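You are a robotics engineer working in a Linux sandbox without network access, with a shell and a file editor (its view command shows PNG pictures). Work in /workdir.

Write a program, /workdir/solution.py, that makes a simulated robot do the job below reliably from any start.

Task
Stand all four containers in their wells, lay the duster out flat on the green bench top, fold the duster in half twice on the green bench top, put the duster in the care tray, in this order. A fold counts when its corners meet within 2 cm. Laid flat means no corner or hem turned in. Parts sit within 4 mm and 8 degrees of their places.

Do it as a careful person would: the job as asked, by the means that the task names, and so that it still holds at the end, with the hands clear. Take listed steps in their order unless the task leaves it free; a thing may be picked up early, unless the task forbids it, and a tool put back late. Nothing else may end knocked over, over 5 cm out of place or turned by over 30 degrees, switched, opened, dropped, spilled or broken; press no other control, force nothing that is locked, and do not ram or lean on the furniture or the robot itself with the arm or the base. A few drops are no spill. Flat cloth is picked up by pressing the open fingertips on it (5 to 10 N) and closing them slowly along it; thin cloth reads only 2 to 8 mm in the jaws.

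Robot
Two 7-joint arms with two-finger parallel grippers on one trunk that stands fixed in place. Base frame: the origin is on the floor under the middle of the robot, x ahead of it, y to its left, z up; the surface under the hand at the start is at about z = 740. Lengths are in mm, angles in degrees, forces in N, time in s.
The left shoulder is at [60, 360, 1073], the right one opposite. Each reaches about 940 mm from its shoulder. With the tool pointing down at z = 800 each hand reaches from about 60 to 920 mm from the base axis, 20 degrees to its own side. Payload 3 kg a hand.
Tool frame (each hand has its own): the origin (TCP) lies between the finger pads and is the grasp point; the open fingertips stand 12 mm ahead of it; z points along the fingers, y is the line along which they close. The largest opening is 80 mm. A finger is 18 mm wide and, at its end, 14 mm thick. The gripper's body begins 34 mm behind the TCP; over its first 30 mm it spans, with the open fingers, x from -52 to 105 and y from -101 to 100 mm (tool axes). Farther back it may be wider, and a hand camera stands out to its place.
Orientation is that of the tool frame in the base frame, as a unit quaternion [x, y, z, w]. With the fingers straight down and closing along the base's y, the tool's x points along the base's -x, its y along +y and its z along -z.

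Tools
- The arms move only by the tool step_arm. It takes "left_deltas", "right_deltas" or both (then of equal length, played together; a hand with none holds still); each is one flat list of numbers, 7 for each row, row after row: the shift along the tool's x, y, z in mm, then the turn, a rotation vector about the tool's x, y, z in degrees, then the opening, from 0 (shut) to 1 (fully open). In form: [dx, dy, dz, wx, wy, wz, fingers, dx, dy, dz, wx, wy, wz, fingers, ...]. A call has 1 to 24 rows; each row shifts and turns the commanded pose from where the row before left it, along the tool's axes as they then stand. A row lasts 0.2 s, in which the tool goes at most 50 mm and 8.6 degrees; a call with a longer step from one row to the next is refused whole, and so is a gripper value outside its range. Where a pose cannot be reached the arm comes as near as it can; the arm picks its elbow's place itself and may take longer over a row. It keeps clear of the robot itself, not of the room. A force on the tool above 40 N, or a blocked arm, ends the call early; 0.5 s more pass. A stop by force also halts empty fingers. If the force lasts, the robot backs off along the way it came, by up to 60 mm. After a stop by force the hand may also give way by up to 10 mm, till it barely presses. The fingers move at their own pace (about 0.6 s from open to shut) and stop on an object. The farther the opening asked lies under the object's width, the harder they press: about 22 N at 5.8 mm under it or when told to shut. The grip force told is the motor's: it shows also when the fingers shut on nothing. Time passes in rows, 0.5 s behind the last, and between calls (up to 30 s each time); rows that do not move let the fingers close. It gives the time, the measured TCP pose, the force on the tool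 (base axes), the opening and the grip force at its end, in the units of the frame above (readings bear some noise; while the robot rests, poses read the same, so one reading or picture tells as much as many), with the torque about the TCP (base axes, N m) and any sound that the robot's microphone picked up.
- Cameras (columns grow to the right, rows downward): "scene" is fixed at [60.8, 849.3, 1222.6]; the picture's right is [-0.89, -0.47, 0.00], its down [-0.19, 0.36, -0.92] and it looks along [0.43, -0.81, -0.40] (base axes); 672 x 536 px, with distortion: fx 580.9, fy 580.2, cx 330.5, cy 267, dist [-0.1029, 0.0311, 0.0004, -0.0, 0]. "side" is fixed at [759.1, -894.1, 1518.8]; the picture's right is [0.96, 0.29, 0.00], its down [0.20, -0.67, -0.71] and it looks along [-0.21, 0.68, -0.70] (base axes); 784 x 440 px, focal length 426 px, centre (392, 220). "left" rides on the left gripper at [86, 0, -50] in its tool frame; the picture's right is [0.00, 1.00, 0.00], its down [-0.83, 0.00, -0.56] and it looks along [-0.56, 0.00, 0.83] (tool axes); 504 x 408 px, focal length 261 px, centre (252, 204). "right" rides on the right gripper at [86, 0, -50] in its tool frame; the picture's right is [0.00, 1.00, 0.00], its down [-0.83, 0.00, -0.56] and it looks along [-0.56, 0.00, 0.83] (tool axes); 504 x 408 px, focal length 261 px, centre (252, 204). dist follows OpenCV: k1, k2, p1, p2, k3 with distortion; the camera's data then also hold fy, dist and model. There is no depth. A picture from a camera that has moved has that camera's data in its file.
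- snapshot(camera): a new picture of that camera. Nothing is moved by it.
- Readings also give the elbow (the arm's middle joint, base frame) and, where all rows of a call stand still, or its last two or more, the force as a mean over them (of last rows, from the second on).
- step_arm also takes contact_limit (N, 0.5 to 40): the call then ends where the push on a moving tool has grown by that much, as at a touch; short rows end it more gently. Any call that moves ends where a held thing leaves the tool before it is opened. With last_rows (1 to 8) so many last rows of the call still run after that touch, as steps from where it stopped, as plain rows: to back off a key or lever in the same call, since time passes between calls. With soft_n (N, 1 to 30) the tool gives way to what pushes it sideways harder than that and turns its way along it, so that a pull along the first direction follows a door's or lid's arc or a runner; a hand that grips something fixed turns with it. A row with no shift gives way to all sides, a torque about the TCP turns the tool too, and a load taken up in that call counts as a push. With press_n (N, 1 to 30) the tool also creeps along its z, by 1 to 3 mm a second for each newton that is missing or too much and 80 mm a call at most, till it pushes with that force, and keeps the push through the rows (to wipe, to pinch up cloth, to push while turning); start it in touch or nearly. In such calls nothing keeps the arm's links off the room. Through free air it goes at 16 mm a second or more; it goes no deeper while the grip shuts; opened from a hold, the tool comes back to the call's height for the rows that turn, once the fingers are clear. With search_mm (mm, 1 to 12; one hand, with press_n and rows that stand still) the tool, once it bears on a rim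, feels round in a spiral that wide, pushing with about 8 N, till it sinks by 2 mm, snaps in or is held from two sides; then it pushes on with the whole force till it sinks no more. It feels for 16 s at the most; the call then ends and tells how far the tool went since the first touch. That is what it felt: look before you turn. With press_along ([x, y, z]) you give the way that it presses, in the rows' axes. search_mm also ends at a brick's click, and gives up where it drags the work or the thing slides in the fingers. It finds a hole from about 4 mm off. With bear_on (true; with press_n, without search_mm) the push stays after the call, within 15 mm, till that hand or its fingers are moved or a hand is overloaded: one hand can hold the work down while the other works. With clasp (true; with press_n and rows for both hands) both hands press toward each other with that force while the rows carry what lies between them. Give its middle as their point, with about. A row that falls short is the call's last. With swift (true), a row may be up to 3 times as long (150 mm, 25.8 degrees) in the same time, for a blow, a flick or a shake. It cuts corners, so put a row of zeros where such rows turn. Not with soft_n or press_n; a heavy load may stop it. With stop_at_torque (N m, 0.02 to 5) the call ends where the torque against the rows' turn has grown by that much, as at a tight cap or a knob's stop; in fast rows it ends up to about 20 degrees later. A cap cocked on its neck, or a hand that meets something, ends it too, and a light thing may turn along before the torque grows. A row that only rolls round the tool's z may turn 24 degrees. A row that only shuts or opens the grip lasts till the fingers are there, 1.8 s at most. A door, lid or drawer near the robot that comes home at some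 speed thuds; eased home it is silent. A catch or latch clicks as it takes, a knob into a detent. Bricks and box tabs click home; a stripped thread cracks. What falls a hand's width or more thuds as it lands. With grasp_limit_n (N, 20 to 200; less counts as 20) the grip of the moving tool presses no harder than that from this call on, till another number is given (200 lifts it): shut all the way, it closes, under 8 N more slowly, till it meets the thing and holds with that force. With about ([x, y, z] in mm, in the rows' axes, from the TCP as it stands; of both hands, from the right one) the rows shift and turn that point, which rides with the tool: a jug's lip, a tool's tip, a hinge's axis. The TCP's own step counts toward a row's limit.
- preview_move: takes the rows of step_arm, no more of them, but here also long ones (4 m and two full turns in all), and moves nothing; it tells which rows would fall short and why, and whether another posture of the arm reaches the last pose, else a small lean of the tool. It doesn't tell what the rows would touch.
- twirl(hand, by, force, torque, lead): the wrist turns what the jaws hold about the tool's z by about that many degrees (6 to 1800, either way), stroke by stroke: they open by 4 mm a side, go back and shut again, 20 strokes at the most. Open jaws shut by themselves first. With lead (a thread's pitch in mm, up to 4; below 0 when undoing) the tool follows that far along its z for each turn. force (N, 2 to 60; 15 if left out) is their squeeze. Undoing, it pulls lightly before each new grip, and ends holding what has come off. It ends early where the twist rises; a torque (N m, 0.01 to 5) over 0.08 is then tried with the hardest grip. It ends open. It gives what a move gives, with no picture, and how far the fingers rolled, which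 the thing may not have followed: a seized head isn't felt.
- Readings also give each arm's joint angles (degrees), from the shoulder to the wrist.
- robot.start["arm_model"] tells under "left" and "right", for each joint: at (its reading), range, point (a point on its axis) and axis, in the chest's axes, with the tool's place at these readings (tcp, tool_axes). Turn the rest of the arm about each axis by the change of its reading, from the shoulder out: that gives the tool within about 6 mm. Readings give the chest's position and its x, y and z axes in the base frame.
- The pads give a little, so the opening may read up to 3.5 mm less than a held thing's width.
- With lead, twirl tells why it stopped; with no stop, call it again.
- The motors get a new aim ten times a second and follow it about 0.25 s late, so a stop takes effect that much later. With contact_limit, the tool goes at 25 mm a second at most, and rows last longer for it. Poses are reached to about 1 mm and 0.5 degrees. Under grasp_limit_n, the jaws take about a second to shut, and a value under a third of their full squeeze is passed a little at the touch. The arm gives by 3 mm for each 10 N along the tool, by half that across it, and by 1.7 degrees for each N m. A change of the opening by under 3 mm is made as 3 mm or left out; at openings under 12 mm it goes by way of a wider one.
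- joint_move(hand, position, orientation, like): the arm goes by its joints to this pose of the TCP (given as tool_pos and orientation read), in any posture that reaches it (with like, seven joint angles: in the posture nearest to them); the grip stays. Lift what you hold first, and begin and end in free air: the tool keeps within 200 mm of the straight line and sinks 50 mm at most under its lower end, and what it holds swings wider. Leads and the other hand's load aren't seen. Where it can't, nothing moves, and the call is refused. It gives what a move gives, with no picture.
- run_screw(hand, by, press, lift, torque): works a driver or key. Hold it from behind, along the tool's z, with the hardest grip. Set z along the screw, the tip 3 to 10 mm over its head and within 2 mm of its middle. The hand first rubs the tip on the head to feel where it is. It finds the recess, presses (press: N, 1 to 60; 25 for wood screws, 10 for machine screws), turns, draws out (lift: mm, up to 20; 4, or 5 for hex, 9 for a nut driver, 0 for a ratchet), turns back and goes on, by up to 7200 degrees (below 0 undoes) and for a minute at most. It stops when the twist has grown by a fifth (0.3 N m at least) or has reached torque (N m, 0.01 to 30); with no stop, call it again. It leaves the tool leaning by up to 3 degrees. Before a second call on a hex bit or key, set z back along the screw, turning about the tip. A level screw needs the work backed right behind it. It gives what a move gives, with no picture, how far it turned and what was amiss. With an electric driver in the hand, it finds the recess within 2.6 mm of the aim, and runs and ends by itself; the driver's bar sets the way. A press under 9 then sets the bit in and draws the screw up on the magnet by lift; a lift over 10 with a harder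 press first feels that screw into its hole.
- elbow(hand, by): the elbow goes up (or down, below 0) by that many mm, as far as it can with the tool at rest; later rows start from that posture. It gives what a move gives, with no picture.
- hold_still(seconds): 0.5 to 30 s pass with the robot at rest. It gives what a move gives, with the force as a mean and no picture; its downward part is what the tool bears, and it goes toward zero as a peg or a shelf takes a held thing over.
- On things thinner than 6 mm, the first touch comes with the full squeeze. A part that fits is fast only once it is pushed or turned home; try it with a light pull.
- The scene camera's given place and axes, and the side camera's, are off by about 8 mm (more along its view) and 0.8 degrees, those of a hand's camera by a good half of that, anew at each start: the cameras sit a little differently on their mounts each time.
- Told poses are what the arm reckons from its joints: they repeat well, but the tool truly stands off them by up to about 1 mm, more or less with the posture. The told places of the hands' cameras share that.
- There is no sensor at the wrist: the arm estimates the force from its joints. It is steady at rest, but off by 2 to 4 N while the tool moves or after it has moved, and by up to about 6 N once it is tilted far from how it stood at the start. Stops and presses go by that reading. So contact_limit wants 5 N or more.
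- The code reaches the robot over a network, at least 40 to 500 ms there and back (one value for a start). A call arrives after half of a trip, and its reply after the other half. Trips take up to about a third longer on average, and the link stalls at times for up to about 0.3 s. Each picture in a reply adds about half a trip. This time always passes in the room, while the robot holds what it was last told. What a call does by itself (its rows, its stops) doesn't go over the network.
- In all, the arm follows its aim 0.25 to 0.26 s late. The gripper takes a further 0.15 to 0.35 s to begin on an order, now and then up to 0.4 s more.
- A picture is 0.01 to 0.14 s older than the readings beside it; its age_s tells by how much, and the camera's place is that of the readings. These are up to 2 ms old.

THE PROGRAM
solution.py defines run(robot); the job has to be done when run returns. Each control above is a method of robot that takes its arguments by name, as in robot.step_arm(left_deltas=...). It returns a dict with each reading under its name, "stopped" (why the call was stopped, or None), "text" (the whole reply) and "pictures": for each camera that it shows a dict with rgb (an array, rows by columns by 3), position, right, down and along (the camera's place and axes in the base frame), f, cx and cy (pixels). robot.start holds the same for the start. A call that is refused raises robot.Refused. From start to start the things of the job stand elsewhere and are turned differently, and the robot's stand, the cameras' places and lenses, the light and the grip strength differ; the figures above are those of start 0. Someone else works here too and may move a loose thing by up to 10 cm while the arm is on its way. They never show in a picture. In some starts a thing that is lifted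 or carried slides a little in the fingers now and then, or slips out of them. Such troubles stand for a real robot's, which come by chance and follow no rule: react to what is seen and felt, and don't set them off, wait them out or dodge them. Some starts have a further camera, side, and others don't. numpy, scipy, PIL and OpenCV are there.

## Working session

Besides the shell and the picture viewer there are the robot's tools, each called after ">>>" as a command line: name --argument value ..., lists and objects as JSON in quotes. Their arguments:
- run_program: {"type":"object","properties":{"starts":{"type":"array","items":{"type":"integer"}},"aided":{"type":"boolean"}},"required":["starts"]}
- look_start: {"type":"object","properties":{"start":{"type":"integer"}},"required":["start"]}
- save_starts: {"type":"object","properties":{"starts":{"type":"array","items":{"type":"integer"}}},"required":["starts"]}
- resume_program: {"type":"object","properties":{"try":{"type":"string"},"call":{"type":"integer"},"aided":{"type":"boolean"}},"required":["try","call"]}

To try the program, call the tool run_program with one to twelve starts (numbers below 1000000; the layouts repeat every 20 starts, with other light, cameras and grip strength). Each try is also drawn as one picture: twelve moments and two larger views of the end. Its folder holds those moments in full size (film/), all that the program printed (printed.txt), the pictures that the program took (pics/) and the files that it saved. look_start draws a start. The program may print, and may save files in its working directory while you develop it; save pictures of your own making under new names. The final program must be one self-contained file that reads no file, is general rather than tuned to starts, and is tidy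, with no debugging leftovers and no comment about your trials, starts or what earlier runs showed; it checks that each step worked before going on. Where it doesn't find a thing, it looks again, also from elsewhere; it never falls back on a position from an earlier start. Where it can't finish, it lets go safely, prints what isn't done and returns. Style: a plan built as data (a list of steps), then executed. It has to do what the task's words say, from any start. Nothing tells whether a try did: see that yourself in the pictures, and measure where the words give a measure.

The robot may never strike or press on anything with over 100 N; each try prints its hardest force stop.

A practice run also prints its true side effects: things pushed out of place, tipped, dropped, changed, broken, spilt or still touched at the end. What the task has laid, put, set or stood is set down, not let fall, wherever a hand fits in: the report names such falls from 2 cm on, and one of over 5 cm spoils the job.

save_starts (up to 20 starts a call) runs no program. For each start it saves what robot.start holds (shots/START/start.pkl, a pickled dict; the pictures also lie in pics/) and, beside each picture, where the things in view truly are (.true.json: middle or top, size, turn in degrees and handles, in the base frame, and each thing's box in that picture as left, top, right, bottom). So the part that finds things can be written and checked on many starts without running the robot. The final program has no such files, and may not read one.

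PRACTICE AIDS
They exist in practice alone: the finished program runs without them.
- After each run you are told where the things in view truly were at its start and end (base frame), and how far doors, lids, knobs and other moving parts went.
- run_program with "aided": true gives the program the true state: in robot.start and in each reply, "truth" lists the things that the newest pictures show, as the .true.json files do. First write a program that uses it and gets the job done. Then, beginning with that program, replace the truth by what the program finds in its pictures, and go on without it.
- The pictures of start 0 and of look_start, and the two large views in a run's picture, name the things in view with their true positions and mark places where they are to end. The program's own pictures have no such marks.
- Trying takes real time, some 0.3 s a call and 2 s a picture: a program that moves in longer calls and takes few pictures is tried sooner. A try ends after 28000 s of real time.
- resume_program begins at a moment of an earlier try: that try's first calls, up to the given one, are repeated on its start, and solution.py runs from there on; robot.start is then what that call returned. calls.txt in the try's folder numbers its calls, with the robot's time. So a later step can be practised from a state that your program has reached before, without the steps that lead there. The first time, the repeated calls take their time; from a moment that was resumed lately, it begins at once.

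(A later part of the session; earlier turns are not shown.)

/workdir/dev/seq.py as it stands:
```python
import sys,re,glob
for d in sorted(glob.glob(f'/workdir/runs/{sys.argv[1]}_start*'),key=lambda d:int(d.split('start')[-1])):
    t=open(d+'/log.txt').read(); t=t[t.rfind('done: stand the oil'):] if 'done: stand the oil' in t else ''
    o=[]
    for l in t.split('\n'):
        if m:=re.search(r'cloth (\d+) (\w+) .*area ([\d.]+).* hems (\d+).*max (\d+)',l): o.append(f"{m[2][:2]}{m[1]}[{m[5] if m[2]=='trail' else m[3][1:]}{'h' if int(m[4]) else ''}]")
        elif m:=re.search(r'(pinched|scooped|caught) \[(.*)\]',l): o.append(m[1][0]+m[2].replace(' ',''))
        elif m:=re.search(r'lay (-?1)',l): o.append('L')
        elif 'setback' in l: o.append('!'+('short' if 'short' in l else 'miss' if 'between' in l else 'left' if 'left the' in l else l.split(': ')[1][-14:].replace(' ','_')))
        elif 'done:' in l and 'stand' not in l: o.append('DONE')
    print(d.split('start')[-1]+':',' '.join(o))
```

>>> run_program --starts '[0,1,2,3,4,5,6,7,8,9,10,11]' --aided true

```text
start 0: the program ran to its end; ended at 395 s after 189 calls; force stops 0; side effects: none; picture: runs/071_start0/film.png
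truly, at the start (base frame, mm): light oil bottle middle [456.0, 219.0, 790.0], turned 82.0 degrees; metal polish pot middle [644.0, 215.0, 766.0], turned 172.0 degrees; grease tub middle [714.0, 143.0, 770.0], turned -115.0 degrees; wax stick middle [619.0, 290.0, 771.0], turned -155.0 degrees; duster middle [683.0, -21.0, 762.0], its own corners [[680.0, -34.0, 741.0], [673.0, 83.0, 741.0], [684.0, 33.0, 828.0], [671.0, -164.0, 743.0]], 22% lying open; green bench top top [660.0, -35.0, 740.0], turned 90.0 degrees; care tray top [554.0, -350.0, 748.0], turned 90.0 degrees; care tray middle [585.0, -350.0, 754.0], turned -90.0 degrees; light switch rocker middle [934.0, 250.0, 1193.0], turned to 7.0 degrees (shut -7.0, open 7.0)
truly, at the end (base frame, mm): light oil bottle middle [456.0, 219.0, 790.0], turned 82.0 degrees; metal polish pot middle [644.0, 215.0, 766.0], turned 172.0 degrees; grease tub middle [714.0, 143.0, 770.0], turned -115.0 degrees; wax stick middle [643.0, -290.0, 760.0], turned -179.0 degrees; duster middle [683.0, -21.0, 761.0], its own corners [[680.0, -34.0, 741.0], [672.0, 83.0, 741.0], [658.0, 30.0, 830.0], [672.0, -165.0, 743.0]], 23% lying open; green bench top top [660.0, -35.0, 740.0], turned 90.0 degrees; care tray top [554.0, -350.0, 748.0], turned 90.0 degrees; care tray middle [585.0, -350.0, 754.0], turned -90.0 degrees
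truly, parts that move: light switch rocker turns from -7 (shut) to 7 (open) degrees: 7 at the start, 7 to 7 on the way, 7 at the end; door lever turns from 0 (shut) to 40 (open) degrees: -0 at the start, -0 to -0 on the way, -0 at the end
last done: survey the bench; setbacks 7; end 395s real 373s cpu 20

start 1: the program ran to its end; ended at 2481 s after 846 calls; force stops 0; side effects: ca cloth is still touched; picture: runs/071_start1/film.png
truly, at the start (base frame, mm): light oil bottle middle [851.0, -31.0, 790.0], turned 176.0 degrees; metal polish pot middle [637.0, 99.0, 766.0], turned 54.0 degrees; grease tub middle [544.0, 158.0, 770.0], turned -142.0 degrees; wax stick middle [774.0, 178.0, 771.0], turned 126.0 degrees; duster middle [619.0, -190.0, 760.0], its own corners [[599.0, -209.0, 741.0], [644.0, -82.0, 760.0], [607.0, -130.0, 815.0], [544.0, -329.0, 741.0]], 28% lying open; green bench top top [710.0, -185.0, 740.0], turned 90.0 degrees; care tray top [604.0, -500.0, 748.0], turned 90.0 degrees; care tray middle [635.0, -500.0, 754.0], turned -90.0 degrees
truly, at the end (base frame, mm): light oil bottle middle [750.0, -415.0, 798.0], turned -154.0 degrees; metal polish pot middle [751.0, -477.0, 774.0], turned 129.0 degrees; grease tub middle [750.0, -539.0, 778.0], turned -67.0 degrees; wax stick middle [751.0, -590.0, 779.0], turned -90.0 degrees; duster middle [631.0, 217.0, 758.0], its own corners [[566.0, 195.0, 741.0], [654.0, 161.0, 742.0], [541.0, 235.0, 741.0], [625.0, 233.0, 754.0]], 25% lying open; green bench top top [710.0, -185.0, 740.0], turned 90.0 degrees; care tray top [604.0, -500.0, 748.0], turned 90.0 degrees; care tray middle [635.0, -500.0, 754.0], turned -90.0 degrees
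truly, parts that move: light switch rocker turns from -7 (shut) to 7 (open) degrees: 7 at the start, 7 to 7 on the way, 7 at the end; door lever turns from 0 (shut) to 40 (open) degrees: -0 at the start, -0 to -0 on the way, -0 at the end
TIME
last done: lay the duster flat; setbacks 7; end 2481s real 4208s cpu 42

start 2: the program ran to its end; ended at 926 s after 376 calls; force stops 1, the hardest at 40 N; side effects: none; picture: runs/071_start2/film.png
truly, at the start (base frame, mm): light oil bottle middle [724.0, 92.0, 790.0], turned 89.0 degrees; metal polish pot middle [738.0, 249.0, 766.0], turned 177.0 degrees; grease tub middle [628.0, 368.0, 770.0], turned -148.0 degrees; wax stick middle [849.0, 319.0, 771.0], turned 95.0 degrees; duster middle [623.0, -22.0, 762.0], its own corners [[635.0, -32.0, 741.0], [619.0, 79.0, 759.0], [557.0, -14.0, 764.0], [560.0, -130.0, 741.0]], 25% lying open; green bench top top [710.0, -85.0, 740.0], turned 90.0 degrees; care tray top [604.0, -400.0, 748.0], turned 90.0 degrees; care tray middle [635.0, -400.0, 754.0], turned -90.0 degrees; light switch rocker middle [983.0, 200.0, 1193.0], turned to 7.0 degrees (shut -7.0, open 7.0)
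truly, at the end (base frame, mm): light oil bottle middle [747.0, -317.0, 798.0], turned 175.0 degrees; metal polish pot middle [746.0, -378.0, 774.0], turned -123.0 degrees; grease tub middle [745.0, -441.0, 778.0], turned -89.0 degrees; wax stick middle [745.0, -492.0, 779.0], turned -180.0 degrees; duster middle [589.0, -400.0, 754.0], its own corners [[522.0, -483.0, 750.0], [527.0, -483.0, 760.0], [531.0, -477.0, 749.0], [532.0, -483.0, 751.0]], 26% lying open; green bench top top [710.0, -85.0, 740.0], turned 90.0 degrees; care tray top [598.0, -399.0, 748.0], turned 89.0 degrees; care tray middle [629.0, -400.0, 754.0], turned -91.0 degrees
truly, parts that move: light switch rocker turns from -7 (shut) to 7 (open) degrees: 7 at the start, 7 to 7 on the way, 7 at the end; door lever turns from 0 (shut) to 40 (open) degrees: -0 at the start, -0 to -0 on the way, -0 at the end
last done: check the wells and take the hands; setbacks 1; end 926s real 1228s cpu 24

start 3: the program ran to its end; ended at 2449 s after 807 calls; force stops 0; side effects: ca cloth is still touched; picture: runs/071_start3/film.png
truly, at the start (base frame, mm): light oil bottle middle [431.0, 213.0, 790.0], turned 125.0 degrees; metal polish pot middle [565.0, 245.0, 766.0], turned 54.0 degrees; grease tub middle [511.0, 173.0, 770.0], turned 51.0 degrees; wax stick middle [492.0, 292.0, 771.0], turned 92.0 degrees; duster middle [537.0, -42.0, 763.0], its own corners [[534.0, -47.0, 741.0], [532.0, 65.0, 741.0], [566.0, -43.0, 794.0], [541.0, -186.0, 741.0]], 20% lying open; green bench top top [610.0, -35.0, 740.0], turned 90.0 degrees; care tray top [504.0, -350.0, 748.0], turned 90.0 degrees; light switch rocker middle [884.0, 250.0, 1193.0], turned to 7.0 degrees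 (shut -7.0, open 7.0); care tray middle [535.0, -350.0, 754.0], turned -90.0 degrees
truly, at the end (base frame, mm): light oil bottle middle [650.0, -265.0, 798.0], turned -175.0 degrees; metal polish pot middle [650.0, -326.0, 774.0], turned -141.0 degrees; grease tub middle [650.0, -389.0, 778.0], turned -9.0 degrees; wax stick middle [650.0, -439.0, 779.0], turned -133.0 degrees; duster middle [580.0, 8.0, 745.0], its own corners [[646.0, -118.0, 741.0], [467.0, -89.0, 741.0], [467.0, 148.0, 741.0], [705.0, 129.0, 741.0]], 66% lying open; green bench top top [610.0, -35.0, 740.0], turned 90.0 degrees; care tray top [503.0, -350.0, 748.0], turned 90.0 degrees; care tray middle [534.0, -350.0, 754.0], turned -90.0 degrees
truly, parts that move: light switch rocker turns from -7 (shut) to 7 (open) degrees: 7 at the start, 7 to 7 on the way, 7 at the end; door lever turns from 0 (shut) to 40 (open) degrees: -0 at the start, -0 to -0 on the way, -0 at the end
TIME
last done: stand the oil bottle in its well; setbacks 1; end 2449s real 4203s cpu 34

start 4: the program ran to its end; ended at 1229 s after 461 calls; force stops 0; side effects: none; picture: runs/071_start4/film.png
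truly, at the start (base frame, mm): light oil bottle middle [764.0, 28.0, 790.0], turned -125.0 degrees; metal polish pot middle [679.0, 311.0, 766.0], turned -30.0 degrees; grease tub middle [585.0, 169.0, 770.0], turned 25.0 degrees; wax stick middle [575.0, 347.0, 771.0], turned -132.0 degrees; duster middle [690.0, -43.0, 760.0], its own corners [[676.0, -68.0, 741.0], [673.0, 66.0, 742.0], [662.0, -48.0, 817.0], [657.0, -173.0, 741.0]], 23% lying open; green bench top top [660.0, -35.0, 740.0], turned 90.0 degrees; care tray top [554.0, -350.0, 748.0], turned 90.0 degrees; care tray middle [585.0, -350.0, 754.0], turned -90.0 degrees
truly, at the end (base frame, mm): light oil bottle middle [701.0, -264.0, 798.0], turned -34.0 degrees; metal polish pot middle [701.0, -325.0, 774.0], turned 35.0 degrees; grease tub middle [701.0, -389.0, 778.0], turned 86.0 degrees; wax stick middle [701.0, -439.0, 779.0], turned -71.0 degrees; duster middle [542.0, -355.0, 752.0], its own corners [[473.0, -437.0, 751.0], [493.0, -437.0, 754.0], [479.0, -431.0, 749.0], [478.0, -438.0, 751.0]], 27% lying open; green bench top top [660.0, -35.0, 740.0], turned 90.0 degrees; care tray top [554.0, -350.0, 748.0], turned 90.0 degrees; care tray middle [585.0, -350.0, 754.0], turned -90.0 degrees
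truly, parts that move: light switch rocker turns from -7 (shut) to 7 (open) degrees: 7 at the start, 7 to 7 on the way, 7 at the end; door lever turns from 0 (shut) to 40 (open) degrees: -0 at the start, -0 to -0 on the way, -0 at the end
last done: check the wells and take the hands; setbacks 3; end 1228s real 2174s cpu 26

start 5: the program ran to its end; ended at 997 s after 404 calls; force stops 0; side effects: none; picture: runs/071_start5/film.png
truly, at the start (base frame, mm): light oil bottle middle [650.0, 103.0, 790.0], turned 170.0 degrees; metal polish pot middle [525.0, 107.0, 766.0], turned 38.0 degrees; grease tub middle [454.0, 193.0, 770.0], turned -146.0 degrees; wax stick middle [626.0, 253.0, 771.0], turned 136.0 degrees; duster middle [581.0, -127.0, 760.0], its own corners [[589.0, -156.0, 741.0], [545.0, -22.0, 756.0], [478.0, -142.0, 755.0], [600.0, -272.0, 741.0]], 29% lying open; green bench top top [610.0, -85.0, 740.0], turned 90.0 degrees; care tray top [504.0, -400.0, 748.0], turned 90.0 degrees; light switch rocker middle [883.0, 200.0, 1193.0], turned to 7.0 degrees (shut -7.0, open 7.0); care tray middle [535.0, -400.0, 754.0], turned -90.0 degrees
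truly, at the end (base frame, mm): light oil bottle middle [650.0, -314.0, 798.0], turned -131.0 degrees; metal polish pot middle [651.0, -376.0, 774.0], turned 97.0 degrees; grease tub middle [650.0, -438.0, 778.0], turned -88.0 degrees; wax stick middle [651.0, -490.0, 779.0], turned -164.0 degrees; duster middle [496.0, -394.0, 753.0], its own corners [[430.0, -474.0, 749.0], [431.0, -474.0, 751.0], [426.0, -474.0, 752.0], [448.0, -477.0, 761.0]], 27% lying open; green bench top top [610.0, -85.0, 740.0], turned 90.0 degrees; care tray top [504.0, -400.0, 748.0], turned 90.0 degrees; care tray middle [535.0, -400.0, 754.0], turned -90.0 degrees
truly, parts that move: light switch rocker turns from -7 (shut) to 7 (open) degrees: 7 at the start, 7 to 7 on the way, 7 at the end; door lever turns from 0 (shut) to 40 (open) degrees: -0 at the start, -0 to -0 on the way, -0 at the end
last done: check the wells and take the hands; setbacks 0; end 997s real 1732s cpu 20

start 6: the program ran to its end; ended at 2187 s after 832 calls; force stops 0; side effects: none; picture: runs/071_start6/film.png
truly, at the start (base frame, mm): light oil bottle middle [471.0, 353.0, 790.0], turned -15.0 degrees; metal polish pot middle [719.0, 236.0, 766.0], turned 93.0 degrees; grease tub middle [542.0, 301.0, 770.0], turned 130.0 degrees; wax stick middle [667.0, 89.0, 771.0], turned 21.0 degrees; duster middle [531.0, -43.0, 762.0], its own corners [[536.0, -38.0, 741.0], [556.0, 53.0, 742.0], [479.0, 22.0, 797.0], [476.0, -145.0, 741.0]], 25% lying open; green bench top top [560.0, -35.0, 740.0], turned 90.0 degrees; care tray top [454.0, -350.0, 748.0], turned 90.0 degrees; light switch rocker middle [834.0, 250.0, 1193.0], turned to 7.0 degrees (shut -7.0, open 7.0);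 care tray middle [485.0, -350.0, 754.0], turned -90.0 degrees
truly, at the end (base frame, mm): light oil bottle middle [600.0, -265.0, 798.0], turned 45.0 degrees; metal polish pot middle [601.0, -327.0, 774.0], turned 122.0 degrees; grease tub middle [601.0, -389.0, 778.0], turned -4.0 degrees; wax stick middle [601.0, -441.0, 779.0], turned 81.0 degrees; duster middle [439.0, 221.0, 753.0], its own corners [[468.0, 92.0, 760.0], [527.0, 274.0, 748.0], [477.0, 237.0, 746.0], [392.0, 92.0, 759.0]], 33% lying open; green bench top top [560.0, -35.0, 740.0], turned 90.0 degrees; care tray top [454.0, -350.0, 748.0], turned 90.0 degrees
truly, parts that move: light switch rocker turns from -7 (shut) to 7 (open) degrees: 7 at the start, 7 to 7 on the way, 7 at the end
TIME
last done: stand the oil bottle in its well; setbacks 1; end 2187s real 4202s cpu 38

start 7: the program ran to its end; ended at 2398 s after 887 calls; force stops 0; side effects: ca cloth is still touched; picture: runs/071_start7/film.png
truly, at the start (base frame, mm): light oil bottle middle [576.0, 304.0, 790.0], turned 157.0 degrees; metal polish pot middle [477.0, 134.0, 766.0], turned -112.0 degrees; grease tub middle [718.0, 325.0, 770.0], turned 40.0 degrees; wax stick middle [462.0, 318.0, 771.0], turned 144.0 degrees; duster middle [722.0, 7.0, 760.0], its own corners [[716.0, -11.0, 741.0], [654.0, 100.0, 761.0], [659.0, -18.0, 784.0], [776.0, -125.0, 741.0]], 25% lying open; green bench top top [660.0, -35.0, 740.0], turned 90.0 degrees; care tray top [554.0, -350.0, 748.0], turned 90.0 degrees; light switch rocker middle [933.0, 250.0, 1193.0], turned to 7.0 degrees (shut -7.0, open 7.0); care tray middle [585.0, -350.0, 754.0], turned -90.0 degrees
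truly, at the end (base frame, mm): light oil bottle middle [699.0, -265.0, 798.0], turned -143.0 degrees; metal polish pot middle [701.0, -325.0, 774.0], turned -50.0 degrees; grease tub middle [700.0, -389.0, 778.0], turned 71.0 degrees; wax stick middle [700.0, -438.0, 779.0], turned -156.0 degrees; duster middle [539.0, 159.0, 752.0], its own corners [[520.0, -34.0, 741.0], [598.0, 71.0, 741.0], [569.0, 253.0, 767.0], [448.0, 142.0, 749.0]], 36% lying open; green bench top top [660.0, -35.0, 740.0], turned 90.0 degrees; care tray top [553.0, -350.0, 748.0], turned 90.0 degrees; care tray middle [584.0, -350.0, 754.0], turned -90.0 degrees
truly, parts that move: light switch rocker turns from -7 (shut) to 7 (open) degrees: 7 at the start, 7 to 7 on the way, 7 at the end; door lever turns from 0 (shut) to 40 (open) degrees: -0 at the start, -0 to -0 on the way, -0 at the end
TIME
last done: fold the duster in half; setbacks 1; end 2398s real 4201s cpu 42

start 8: the program ran to its end; ended at 2387 s after 803 calls; force stops 0; side effects: ca cloth is still touched; picture: runs/071_start8/film.png
truly, at the start (base frame, mm): light oil bottle middle [502.0, 114.0, 790.0], turned -48.0 degrees; metal polish pot middle [508.0, 230.0, 766.0], turned 151.0 degrees; grease tub middle [682.0, 308.0, 770.0], turned -42.0 degrees; wax stick middle [722.0, 165.0, 771.0], turned -157.0 degrees; duster middle [681.0, -52.0, 761.0], its own corners [[685.0, -46.0, 741.0], [701.0, 64.0, 762.0], [615.0, -30.0, 765.0], [614.0, -166.0, 741.0]], 25% lying open; green bench top top [710.0, -35.0, 740.0], turned 90.0 degrees; care tray top [604.0, -350.0, 748.0], turned 90.0 degrees; care tray middle [635.0, -350.0, 754.0], turned -90.0 degrees
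truly, at the end (base frame, mm): light oil bottle middle [750.0, -264.0, 798.0], turned 14.0 degrees; metal polish pot middle [752.0, -326.0, 774.0], turned -58.0 degrees; grease tub middle [751.0, -388.0, 778.0], turned 48.0 degrees; wax stick middle [752.0, -439.0, 779.0], turned -51.0 degrees; duster middle [566.0, -193.0, 1025.0], its own corners [[560.0, -167.0, 1146.0], [562.0, -179.0, 919.0], [580.0, -187.0, 829.0], [542.0, -133.0, 1024.0]], 12% lying open; green bench top top [710.0, -35.0, 740.0], turned 90.0 degrees; care tray top [604.0, -350.0, 748.0], turned 90.0 degrees; care tray middle [635.0, -350.0, 754.0], turned -90.0 degrees
truly, parts that move: light switch rocker turns from -7 (shut) to 7 (open) degrees: 7 at the start, 7 to 7 on the way, 7 at the end; door lever turns from 0 (shut) to 40 (open) degrees: -0 at the start, -0 to -0 on the way, -0 at the end
TIME
last done: stand the oil bottle in its well; setbacks 1; end 2387s real 4210s cpu 36

start 9: the program ran to its end; ended at 2257 s after 877 calls; force stops 0; side effects: ca cloth is still touched; picture: runs/071_start9/film.png
truly, at the start (base frame, mm): light oil bottle middle [607.0, 134.0, 790.0], turned 134.0 degrees; metal polish pot middle [459.0, 112.0, 766.0], turned -66.0 degrees; grease tub middle [557.0, 300.0, 770.0], turned 41.0 degrees; wax stick middle [574.0, 221.0, 771.0], turned 73.0 degrees; duster middle [534.0, -99.0, 764.0], its own corners [[530.0, -96.0, 741.0], [477.0, 2.0, 760.0], [475.0, -70.0, 821.0], [551.0, -222.0, 741.0]], 24% lying open; green bench top top [610.0, -85.0, 740.0], turned 90.0 degrees; care tray top [504.0, -400.0, 748.0], turned 90.0 degrees; light switch rocker middle [884.0, 200.0, 1193.0], turned to 7.0 degrees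 (shut -7.0, open 7.0); care tray middle [535.0, -400.0, 754.0], turned -90.0 degrees
truly, at the end (base frame, mm): light oil bottle middle [650.0, -316.0, 798.0], turned -166.0 degrees; metal polish pot middle [650.0, -377.0, 774.0], turned -5.0 degrees; grease tub middle [650.0, -440.0, 778.0], turned 88.0 degrees; wax stick middle [651.0, -491.0, 779.0], turned -152.0 degrees; duster middle [519.0, 85.0, 746.0], its own corners [[569.0, -66.0, 741.0], [582.0, 11.0, 743.0], [539.0, 287.0, 787.0], [388.0, 84.0, 754.0]], 41% lying open; green bench top top [610.0, -85.0, 740.0], turned 90.0 degrees; care tray top [503.0, -401.0, 748.0], turned 90.0 degrees; care tray middle [534.0, -401.0, 754.0], turned -90.0 degrees
truly, parts that move: light switch rocker turns from -7 (shut) to 7 (open) degrees: 7 at the start, 7 to 7 on the way, 7 at the end
TIME
last done: stand the oil bottle in its well; setbacks 1; end 2256s real 4206s cpu 40

start 10: the program ran to its end; ended at 2212 s after 840 calls; force stops 0; side effects: ca cloth is still touched; picture: runs/071_start10/film.png
truly, at the start (base frame, mm): light oil bottle middle [566.0, 318.0, 790.0], turned 95.0 degrees; metal polish pot middle [846.0, 338.0, 766.0], turned 124.0 degrees; grease tub middle [640.0, 208.0, 770.0], turned -62.0 degrees; wax stick middle [588.0, 207.0, 771.0], turned 99.0 degrees; duster middle [719.0, -20.0, 766.0], its own corners [[724.0, -31.0, 741.0], [698.0, 58.0, 741.0], [686.0, 34.0, 830.0], [701.0, -147.0, 741.0]], 22% lying open; care tray top [654.0, -350.0, 748.0], turned 90.0 degrees; care tray middle [685.0, -350.0, 754.0], turned -90.0 degrees
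truly, at the end (base frame, mm): light oil bottle middle [801.0, -264.0, 798.0], turned 154.0 degrees; metal polish pot middle [801.0, -326.0, 774.0], turned 168.0 degrees; grease tub middle [801.0, -389.0, 778.0], turned -2.0 degrees; wax stick middle [801.0, -440.0, 779.0], turned 39.0 degrees; duster middle [619.0, -91.0, 994.0], its own corners [[587.0, -64.0, 790.0], [601.0, -157.0, 928.0], [610.0, -146.0, 1153.0], [663.0, -171.0, 967.0]], 9% lying open; green bench top top [760.0, -35.0, 740.0], turned 90.0 degrees; care tray top [654.0, -350.0, 748.0], turned 90.0 degrees
truly, parts that move: light switch rocker turns from -7 (shut) to 7 (open) degrees: 7 at the start, 7 to 7 on the way, 7 at the end
TIME
last done: stand the oil bottle in its well; setbacks 0; end 2212s real 4209s cpu 37

start 11: the program ran to its end; ended at 2267 s after 834 calls; force stops 0; side effects: ca cloth is still touched; picture: runs/071_start11/film.png
truly, at the start (base frame, mm): light oil bottle middle [458.0, 221.0, 790.0], turned 30.0 degrees; metal polish pot middle [669.0, 98.0, 766.0], turned 154.0 degrees; grease tub middle [362.0, 103.0, 770.0], turned 163.0 degrees; wax stick middle [516.0, 335.0, 771.0], turned 111.0 degrees; duster middle [474.0, -82.0, 761.0], its own corners [[478.0, -98.0, 741.0], [426.0, 14.0, 745.0], [416.0, -124.0, 751.0], [545.0, -225.0, 741.0]], 27% lying open; green bench top top [510.0, -85.0, 740.0], turned 90.0 degrees; care tray top [404.0, -400.0, 748.0], turned 90.0 degrees; light switch rocker middle [784.0, 200.0, 1193.0], turned to 7.0 degrees (shut -7.0, open 7.0); care tray middle [435.0, -400.0, 754.0], turned -90.0 degrees
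truly, at the end (base frame, mm): light oil bottle middle [550.0, -314.0, 798.0], turned 89.0 degrees; metal polish pot middle [551.0, -376.0, 774.0], turned -131.0 degrees; grease tub middle [550.0, -438.0, 778.0], turned -142.0 degrees; wax stick middle [551.0, -490.0, 779.0], turned -144.0 degrees; duster middle [372.0, -183.0, 1044.0], its own corners [[432.0, -195.0, 867.0], [397.0, -213.0, 923.0], [359.0, -194.0, 1171.0], [308.0, -203.0, 1027.0]], 11% lying open; green bench top top [510.0, -85.0, 740.0], turned 90.0 degrees; care tray top [404.0, -400.0, 748.0], turned 90.0 degrees; care tray middle [435.0, -400.0, 754.0], turned -90.0 degrees
truly, parts that move: light switch rocker turns from -7 (shut) to 7 (open) degrees: 7 at the start, 7 to 7 on the way, 7 at the end
TIME
last done: lay the duster flat; setbacks 6; end 2267s real 4214s cpu 34
```

```bash
cd /workdir && python3 dev/seq.py 071 2>&1 | cut -c1-2500; grep -h "==" runs/071_start0/log.txt | cut -c1-200
```

```text
0: 
1: fl1[.27] p6.6 tr2[211] !miss fl3[.27] p3.4 tr4[307] p6.6 tr5[263h] p3.8 tr6[176] p3.0 tr7[230] fl8[.38] p3.5 tr9[227] p2.9 tr10[262] p2.9 tr11[279h] p2.9 tr12[310h] fl13[.45h] fl14[.45h] fl15[.45h] fl16[.45h] !miss fl17[.46h] fl18[.46h] fl19[.46h] fl20[.46h] p4.2 tr21[375] p2.9 tr22[198] p4.8 tr23[165] p2.1 tr24[321h] fl25[.43h] p2.6,2.9 L fl26[.68h] p2.6,2.9 L fl27[.88h] p2.9,2.9 L fl28[.91h] p2.6,2.9 L fl29[.92h] !left fl30[.84h] p3.7,3.4 L fl31[.85h] p2.7,3.4 L fl32[.85h] p2.7,2.6 L fl33[.93h] p2.6,2.9 L fl34[.93h] p2.7,2.7 L fl35[.89h] p2.7,2.9 L fl36[.71h] fl37[.71h] p2.9,2.9 L fl38[.98h] p2.9,2.9 L fl39[.99h] DONE fo40[.99h] p2.6,2.7 se41[.51h] !folded_in_half fl42[.51h] p2.9,3.0 L fl43[.51h] p2.6,2.7 L fl44[.00h] DONE fo45[.00h] p2.9,3.0 se46[.51h] !folded_in_half fl47[.51h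] p6.1,5.0 L fl48[.50h] p5.1,8.2 L fl49[.47h] p4.5,7.7 L fl50[.49h] p3.7 tr51[229h] p4.6 tr52[262] !miss fl53[.31] p2.7 tr54[265h] p3.8 tr55[203] p3.8 tr56[248] p8.6 tr57[373] fl58[.30] p4.6 tr59[355] p1.6 tr60[211] p6.4 tr61[139] p4.6 tr62[295h] fl63[.35h] p3.4 tr64[215] p3.8
2: fl1[.25] p2.9 tr2[267] p3.1 tr3[227h] p3.1 tr4[215h] p1.9 tr5[386h] p2.6 L fl6[.75h] fl7[.74h] p4.8,4.2 L fl8[.88h] p3.1,2.9 L fl9[.99h] DONE fo10[.99h] p2.9,3.1 se11[.51h] DONE se12[.51h] se13[.51h] s2.7,2.6 fo14[.31] fo15[.30] se16[.25] DONE se17[.25] se18[.25] s6.3 se19[.25] DONE DONE
3: fl1[.21] p4.8 tr2[267] p2.4 tr3[256h] p2.4 tr4[322h] p2.9 tr5[272] fl6[.35h] p3.6 tr7[255] p3.0 tr8[306h] p3.6 tr9[244h] p2.8 tr10[305h] fl11[.38h] p3.5 tr12[275] p2.8 tr13[243h] p2.8 tr14[313] p2.4 tr15[206] fl16[.33h] p6.2 tr17[285] p2.6 tr18[312] p3.1 tr19[309h] p4.0 tr20[283] fl21[.40h] p3.4 tr22[244] p3.6 tr23[261] p4.0 tr24[262] p3.1 tr25[239] fl26[.29] p5.2 tr27[242h] p3.8 tr28[279h] p4.1 tr29[246] p3.1 tr30[257h] fl31[.43h] p3.1,3.4 L fl32[.73h] fl33[.75h] p2.8,2.6 L fl34[.96h] fl35[.97h] p2.8,2.8 L fl36[.98h] p2.8,2.8 L fl37[.98h] p2.8,2.8 L fl38[.98h] fl39[.99h] p2.9 tr40[369] p2.8 tr41[251h] p2.5 tr42[212h] p3.7 tr43[267] !l_not_lie_flat fl44[.36] p3.8 tr45[248h] p2.8 tr46[387] p3.8 tr47[341] p3.6 tr48[287h] fl49[.34] p3.4 tr50[334] p3.4 tr51[273] p3.8 tr52[240] p3.8 tr53[206] fl54[.27] p3.2 tr55[221] p3.1 tr56[254h] p2.8 tr57[258] p4.6 tr58[382h] p2.8 L fl59[.45h] p2.8,4.1 L fl60[.66h] fl61[.68h] fl62[.69h] p2.8,3.1 L
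4: fl1[.23] p3.6 tr2[213h] p2.4 tr3[347] !miss fl4[.38] p2.0 tr5[368h] p2.4 L fl6[.54] p3.6 tr7[262] p4.4 tr8[259h] p3.2 tr9[225h] p2.4 tr10[283] fl11[.32] p4.0 tr12[283] p2.8 tr13[285h] p2.4 tr14[383h] p2.8 L fl15[.53h] p2.4,2.4 L fl16[.95h] p2.4,2.8 L fl17[.94h] p2.4,3.2 L fl18[.00h] DONE fo19[.00h] p2.8,2.8 se20[.51h] DONE se21[.51h] se22[.51h] s2.8,2.8 fo23[.30] fo24[.30] se25[.25] DONE se26[.25] se27[.25] se28[.25] s5.2 se29[.25] DONE DONE
5: fl1[.27] p2.6 tr2[199] p7.0 tr3[255] p2.9 tr4[276h] p3.2 tr5[247] fl6[.33h] p3.2 tr7[291] p4.1 tr8[345] p2.3 tr9[319h] p2.9 tr10[343] p2.9 L fl11[.54h] p3.8,3.5 L fl12[.44h] p6.4,3.2 L fl13[.59h] p2.6,11.9 L fl14[.81h] fl15[.81h] p3.2,2.9 L fl16[.90h] p2.6,2.9 L fl17[.93h] p2.9,2.9 L fl18[.99h] DONE fo19[.99h] p2.9,2.9 se20[.51h] DONE se21[.50h] se22[.50h] s2.9,2.9 fo23[.33] fo24[.30h] se25[.25] DONE se26[.25] se27[.25] se28[.25] s4.6 se29[.25] DONE DONE
6: fl1[.24] p4.6 tr2[242] p4.6 tr3[223] p4.6 tr4[208] p4.6 tr5[246] fl6[.29] p4.3 tr7[162] p5.3 tr8[214] p3.0 tr9[209] p2.6 tr10[157] fl11[.26h] p3.6 tr12[257h] p3.6 tr13[297] p3.0 tr14[323h] p4.0 tr15[359] fl16[.40] p8.2 tr17[283] p2.3 tr18[292] p3.6 tr19[141] p3.3 tr20[155] fl21[.30] p2.0 tr22[330] p4.0 tr23[250h] p3.6 tr24[220] p4.3 tr25[226] fl26[.39] p3.3 tr27[275h] p3.3 tr28[331] p4.0 tr29[281] p3.3 tr30[279] fl31[.35] p3.0 tr32[293] p2.3 tr33[315] p3.3 tr34[208h] p4.3 tr35[329h] fl36[.49h] p4.3,8.2 L fl37[.48h] p2.3,4.3 L fl38[.55h] p5.3,4.6 L fl39[.57h] p12.5,5.6 L fl40[.56h] p2.6,3.0 L fl41[.89h] p2.6,2.6 L fl42[.92h] p2.6,2.6 L fl43[.77h] p3.0,2.6 L !l_not_lie_flat fl44[.93h] p2.6,3.6 L fl45[.80h] p3.0,3.3 L fl46[.73h] p2.6,6.6 L fl47[.76h] fl48[.84h] p2.6,3.0 L fl49[.91h] p3.0 tr50[393] p0.7 tr51[384] p3.0 L fl52[.29] fl53[.29] p4.3 tr54[256h] p4.3 tr55[227] p3.0 tr56[186h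] p3.3 tr57[277h] fl58[.42h] p13.2 tr59[209] p6.9 tr60[199]
7: fl1[.26] p4.2 tr2[280h] p2.9 tr3[335h] p3.2 L fl4[.41] p3.8 tr5[298h] p3.5 tr6[215] p3.2 tr7[206] p3.2 tr8[248h] fl9[.37] p2.9 tr10[266] p2.9 tr11[238h] p4.5 tr12[239] p5.1 tr13[335h] fl14[.53h] p3.5,2.9 L fl15[.78h] p2.9,2.9 L fl16[.98h] DONE fo17[.98h] p2.6,2.6 se18[.50h] DONE se19[.51h] se20[.50h] s2.9,2.9 fo21[.29] fo22[.23] !t_lie_straight fl23[.27] p3.2 tr24[300h] p2.6 tr25[287h] p2.9 tr26[337] p1.9 L fl27[.39h] p3.2 tr28[282] p2.9 tr29[223] p2.6 tr30[212] p2.2 tr31[303] fl32[.34] p3.8 tr33[342] p3.5 L fl34[.39h] p3.8 tr35[330] p2.9 tr36[301] p2.9 tr37[258] p2.2 tr38[303] fl39[.44] p2.2 tr40[344h] p2.9 tr41[252] p2.9 tr42[260] p3.5 tr43[219] fl44[.33] p3.8 tr45[288h] p3.5 tr46[284h] p2.9 tr47[278] p2.9 tr48[280] fl49[.39h] p3.8 tr50[339] p3.8 tr51[280] p3.2 tr52[209] p2.9 tr53[170] fl54[.36] p2.6 tr55[318] p2.9 tr56[290h] p2.9 tr57[328] p2.9 L fl58[.35] p7.7 tr59[236] p2.6 tr60[211] p3.5 tr61[202] p3.8 tr62[229] fl63[.34h] p2.9 tr64[230] p2.6 tr65[296h] p2.6 tr66[348] p7.4 tr67[243] fl68[.29] p2.9 tr69[234] p2.9 tr70[204] p3.2
8: fl1[.25] p3.6 tr2[302h] p2.9 tr3[240] p4.2 tr4[166] p3.0 tr5[296] fl6[.37h] p4.9 tr7[217h] p3.0 tr8[366] p4.5 tr9[241] p2.3 tr10[378] fl11[.44] p6.1 tr12[317h] p4.7 tr13[248h] p3.6 tr14[282] p3.2 tr15[296] fl16[.39] p6.5 tr17[315h] p6.8 tr18[276] p3.5 tr19[261] p3.9 tr20[302] fl21[.38h] p2.9 tr22[286h] p3.2 tr23[224] p6.2 tr24[224] p2.9 tr25[294] fl26[.33h] p3.6 tr27[269] p2.6 tr28[195] !miss fl29[.28] p4.5 tr30[224] p3.0 tr31[322] p3.9 tr32[210] p4.5 tr33[397] p2.3 L fl34[.26] p6.2 tr35[286] p3.2 tr36[274h] p3.8 tr37[254] p4.2 tr38[307h] fl39[.50] p2.9 tr40[291h] p3.0 tr41[296] p3.6 tr42[305h] p3.4 tr43[302] fl44[.32] p3.1 tr45[333] p3.1 tr46[233] p4.4 tr47[239] p3.1 tr48[306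] fl49[.39] p3.8 tr50[270h] p3.9 tr51[264h] p2.6 tr52[304h] p3.4 tr53[236h] fl54[.26] p4.5 tr55[291] p3.5 tr56[234h] p14.6 tr57[353] p7.2 tr58[260] fl59[.29] p3.6 tr60[272] p3.2 tr61[309h] p3.2 tr62[370] p5.2
9: fl1[.23] p6.6 tr2[302h] p2.7 tr3[249h] p3.1 tr4[208h] p14.0 tr5[288] fl6[.30] p2.3 tr7[237] p3.9 tr8[294] p3.1 tr9[260h] p3.1 tr10[298] fl11[.43h] fl12[.45] p2.7 tr13[264] p3.1 tr14[213] p2.0 tr15[363h] p2.7 tr16[208h] fl17[.39h] p3.5 tr18[328] p2.7 L fl19[.47h] p3.1,3.5 L fl20[.94h] fl21[.97h] fl22[.97h] fl23[.97h] fl24[.97h] fl25[.98h] fl26[.98h] p3.1,2.7 L fl27[.99h] p3.1,3.1 L fl28[.81h] p3.1 tr29[286] p3.1 tr30[287h] p3.1 tr31[281] p2.0 tr32[389] fl33[.42] p3.1 tr34[303] p5.5 tr35[330h] p3.9 tr36[249h] !miss fl37[.36] p2.7 tr38[342] p4.7 tr39[258h] p3.5 tr40[281h] p2.7 tr41[310h] fl42[.41] p4.3 tr43[271] p4.3 tr44[157] p3.9 tr45[151] p3.5 tr46[309] fl47[.41] p3.1 tr48[225] p3.1 tr49[258h] p3.1 tr50[226h] p7.0 tr51[155] fl52[.25] p7.4 tr53[154] p4.3 tr54[297h] p8.2 tr55[324] p4.3 tr56[179] fl57[.29] p3.9 tr58[369h] p5.1 tr59[253] p3.1 tr60[311h] p3.9 tr61[278] fl62[.41] p2.0 tr63[301] p4.3 tr64[235] p2.7 tr65[314h] p5.1 tr66[212] fl67[.27] p4.3 tr68[329] p3.5 tr69[295h] p3.1 tr70[263] p3.5 tr71[304] fl72[.40] p2.7 tr73[310]
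10: fl1[.23] p3.6 tr2[210] p4.4 tr3[282] p2.3 tr4[235] p3.1 tr5[329] fl6[.28] p3.4 tr7[207] p6.8 tr8[272h] p6.8 tr9[166] p2.9 tr10[198h] fl11[.32] p3.4 tr12[277h] p3.6 tr13[225] p8.6 tr14[381] p2.6 tr15[223] fl16[.33h] p3.9 tr17[245] p2.9 tr18[283h] p2.6 tr19[239] p2.9 tr20[224] fl21[.46h] fl22[.46h] p4.7,2.9 L fl23[.50] p6.5 tr24[253h] p3.4 tr25[270] p3.4 tr26[234] p3.9 tr27[185] fl28[.24] p4.4 tr29[290h] p4.7 tr30[143] p2.1 tr31[308] p3.9 tr32[313] fl33[.36] p2.9 tr34[248] p3.1 tr35[258] p3.1 tr36[284] p3.1 tr37[286h] fl38[.31h] p3.4 tr39[344] p3.9 tr40[207] p2.3 tr41[313] p3.9 tr42[263] fl43[.34] p3.4 tr44[277h] p4.2 tr45[175h] p4.4 tr46[325] p2.3 tr47[260h] fl48[.40] p1.8 tr49[297h] p3.1 tr50[255] p2.6 tr51[275h] p3.9 tr52[309] fl53[.41] p3.9 tr54[337h] p4.7 tr55[175] p4.2 tr56[172] p4.4 tr57[138] fl58[.33] p4.2 tr59[288] p4.7 tr60[338] p11.2 tr61[305] p4.2 tr62[356] fl63[.40] p4.9 tr64[286] p3.9 tr65[256] p2.6 tr66[316] p3.4
11: fl1[.26] p7.5 tr2[326h] p2.6 tr3[344h] p2.6 tr4[282h] !miss fl5[.50] p3.2 tr6[344h] p2.6 tr7[221] !miss fl8[.43h] p3.2,3.7 L fl9[.49h] p4.2,2.1 L fl10[.47h] fl11[.48h] fl12[.49h] p4.8 tr13[190] p3.7 tr14[252] p3.2 tr15[181] p3.7 tr16[303] fl17[.46h] p4.6,3.9 L fl18[.43h] p6.4,3.5 L fl19[.42] p3.5 tr20[227] p3.5 tr21[192] p2.4 tr22[315] p3.0 tr23[238h] fl24[.44h] p3.9,2.9 L fl25[.42h] p3.6,3.3 L fl26[.48h] fl27[.49h] p2.4 tr28[269] p2.8 tr29[273] p2.8 tr30[266] p3.9 tr31[237h] fl32[.46h] p3.7,3.0 L fl33[.50h] fl34[.51h] p2.5,3.9 L !l_not_lie_flat fl35[.66h] fl36[.70h] p3.9,2.8 L fl37[.72h] p3.9,2.5 L fl38[.86h] p2.5,2.5 L fl39[.99h] DONE fo40[.99h] p2.8,2.9 !short fo41[.32h] !nger_lies_flat fl42[.33h] p2.6 tr43[291h] p2.4 tr44[283h] p4.0 tr45[236] p2.6 tr46[254] fl47[.29] p3.2 tr48[266] p4.7 tr49[130] p3.2 tr50[190] p2.8 tr51[359] fl52[.33] p3.0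 tr53[200] p3.1 tr54[248] p6.2 tr55[234] p2.8 tr56[276] fl57[.41] p3.7 tr58[247] p2.8 tr59[241h] p3.6 tr60[211] p3.1 tr61[136] fl62[.27] p4.2
   35 #25 == done: survey the bench
  100 #57 == setback in 'stand the wax stick in its well': stopped in row 11 (right hand): the held thing left the tool; the commanded pose is now the measured one
  131 #72 == setback in 'stand the wax stick in its well': stopped in row 4 (right hand): the held thing left the tool; the commanded pose is now the measured one
  205 #106 == setback in 'stand the wax stick in its well': stopped in row 4 (right hand): the held thing left the tool; the commanded pose is now the measured one
  341 #163 == setback in 'stand the wax stick in its well': stopped in row 10 (right hand): the held thing left the tool; the commanded pose is now the measured one
  365 #175 == setback in 'stand the wax stick in its well': the wax stick is not where it was
  390 #187 == setback in 'stand the wax stick in its well': the wax stick is not where it was
  395 #189 == not done: stand the wax stick in its well; stand the grease tub in its well; stand the polish pot in its well; stand the oil bottle in its well; lay the duster flat; fold the duster in h
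```

View /workdir/runs/071_start5/film.png

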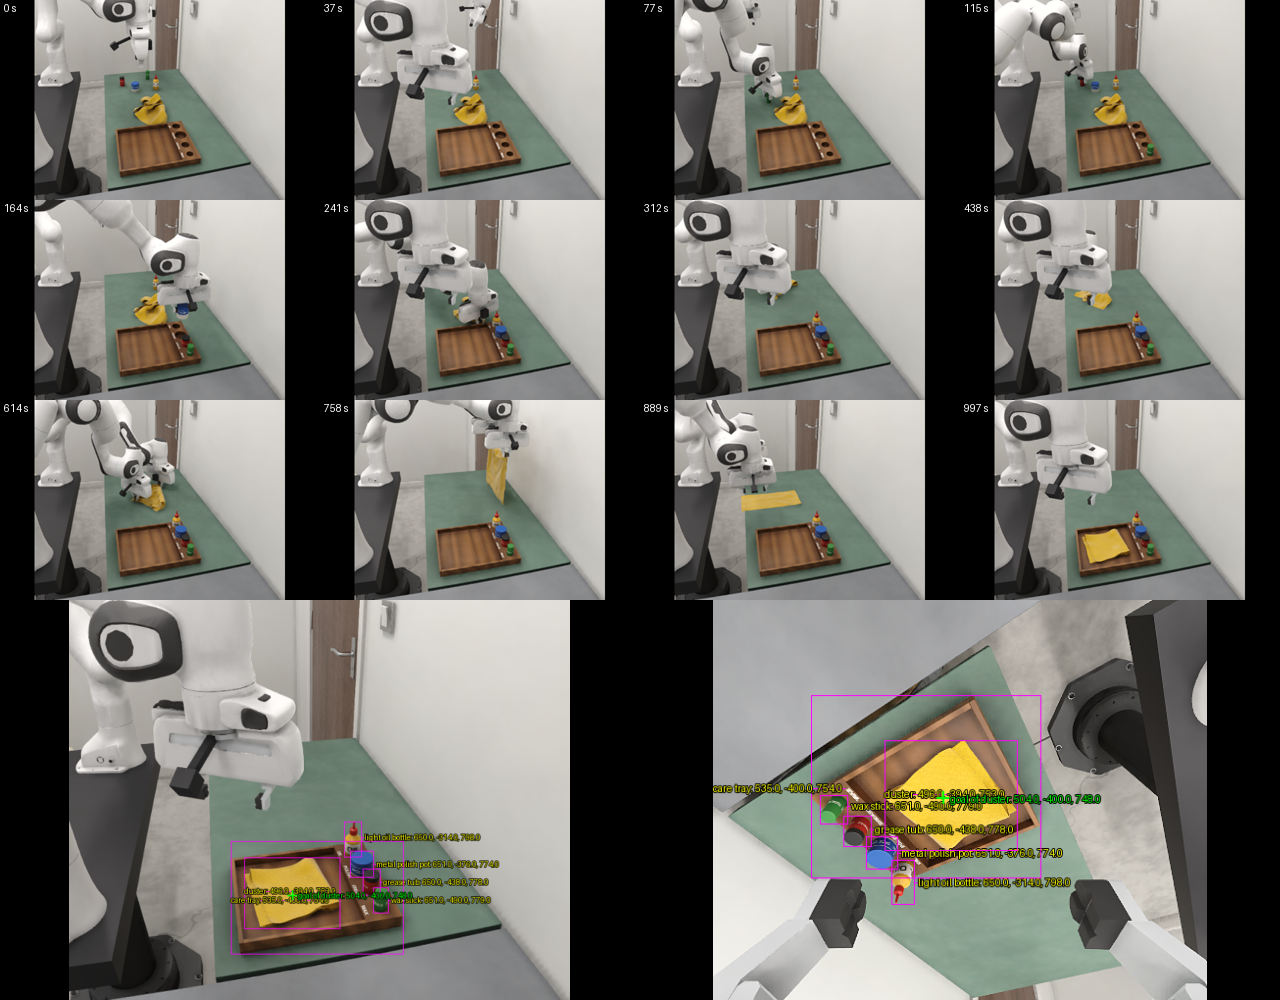

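```bash
cd /workdir && ls runs/071_start8/film | tail -5; python3 - <<'E'
from PIL import Image
ims=[Image.open(f'runs/071_start{s}/film.png').crop((0,600,640,1000)) for s in (8,10,11,1)]
W=Image.new('RGB',(1280,800))
for i,m in enumerate(ims): W.paste(m,(i%2*640,i//2*400))
W.save('dev/v.png')
E
cat dev/pick.py dev/mark.py dev/grid.py
```

```text
07_979s.png
08_1217s.png
09_1503s.png
10_2064s.png
11_2387s.png
import sys,glob
from PIL import Image, ImageDraw
# pick.py ncols size run:start:n,n,n ...
n,S=int(sys.argv[1]),int(sys.argv[2]); ims=[]
for a in sys.argv[3:]:
    r,s,ks=a.split(':')
    for k in ks.split(','):
        f=f'/workdir/runs/{int(r):03d}_start{s}/'+(f'd{int(k):02d}.png' if k[0].isdigit() else k+'.png')
        im=Image.open(glob.glob(f)[0]).convert('RGB'); im=im.resize((S*im.width//im.height,S),Image.LANCZOS); ImageDraw.Draw(im).text((3,3),f'{s}:{k}',fill=(255,0,0)); ims.append(im)
rows=[ims[i:i+n] for i in range(0,len(ims),n)]
M=Image.new('RGB',(max(sum(i.width for i in r) for r in rows),S*len(rows)))
for y,r in enumerate(rows):
    x=0
    for im in r: M.paste(im,(x,y*S)); x+=im.width
M.save('/workdir/dev/v.png')
import sys,re,pickle,numpy as np,cv2
from PIL import Image
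# mark.py ncols size run:start:n,n  -- plan views with the following pinch drawn in
n,S=int(sys.argv[1]),int(sys.argv[2]); ims=[]
for a in sys.argv[3:]:
    r,s,ks=a.split(':'); d=f'/workdir/runs/{int(r):03d}_start{s}'; t=open(d+'/log.txt').read()
    ks=range(int(ks.split('-')[0]),int(ks.split('-')[1])+1) if '-' in ks else map(int,ks.split(','))
    for k in ks:
        try: im=np.array(Image.open(f'{d}/d{k:02d}.png').convert('RGB'))
        except FileNotFoundError: continue
        o=pickle.load(open(f'{d}/o{k:02d}.pkl','rb')); c=(o.min(0)+o.max(0))/2
        seg=t[t.index(f' cloth {k} '):].split('\n',1)[1].split(' cloth ')[0]
        for x,y,h in re.findall(r"\(\[(-?[\d.]+), (-?[\d.]+)\], (-?\d+)\)",seg):
            u=np.array([np.cos(np.radians(int(h))),np.sin(np.radians(int(h)))]); v=np.array([-u[1],u[0]])
            for g in(-1,1):
                P=[np.array([float(x),float(y)])+g*v*b+u*a for a,b in((-9,32),(9,32),(9,44),(-9,44))]
                cv2.polylines(im,[np.array([(c[1]+220-q[1],c[0]+220-q[0]) for q in P]).astype(np.int32)],True,(255,0,255),2)
        w=re.findall(r'pinched \[(.*)\]',seg); cv2.putText(im,f"{s}: {w[0] if w else ''} {'SB' if 'setback' in seg else ''}",(4,24),0,.8,(255,255,255),2)
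        ims.append(cv2.resize(im,(S,S),interpolation=cv2.INTER_AREA))
while len(ims)%n: ims.append(ims[0]*0)
Image.fromarray(np.vstack([np.hstack(ims[i:i+n]) for i in range(0,len(ims),n)])).save('/workdir/dev/v.png')
import sys,glob,os
from PIL import Image, ImageDraw
# usage: grid.py run ncols scale pattern...
run=sorted(glob.glob('/workdir/runs/'+sys.argv[1]+'*'))[-1]; n=int(sys.argv[2]); sc=float(sys.argv[3])
fs=[]
for p in sys.argv[4:]:
    f=sorted(glob.glob(f'{run}/pics/{p}*.png')) or sorted(glob.glob(f'{run}/{p}*.png')) or sorted(glob.glob(f'{run}/{p}*.jpg'))
    fs+=[x for x in f if not (os.path.basename(x).startswith('000_') and not p.startswith('000'))]
ims=[]; Image.new("RGB",(8,8)).save("/workdir/dev/v.png")
for f in fs:
    im=Image.open(f).convert('RGB'); k=sc*408/im.height; im=im.resize((int(im.width*k),int(im.height*k)),Image.LANCZOS); ImageDraw.Draw(im).text((4,4),os.path.basename(f)[:-4],fill=(255,0,0)); ims.append(im)
rows=[ims[i:i+n] for i in range(0,len(ims),n)]
M=Image.new('RGB',(max(sum(i.width for i in r) for r in rows),sum(r[0].height for r in rows)))
y=0
for r in rows:
    x=0
    for im in r: M.paste(im,(x,y)); x+=im.width
    y+=r[0].height
M.save('/workdir/dev/v.png'); print(M.size,len(ims))
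```

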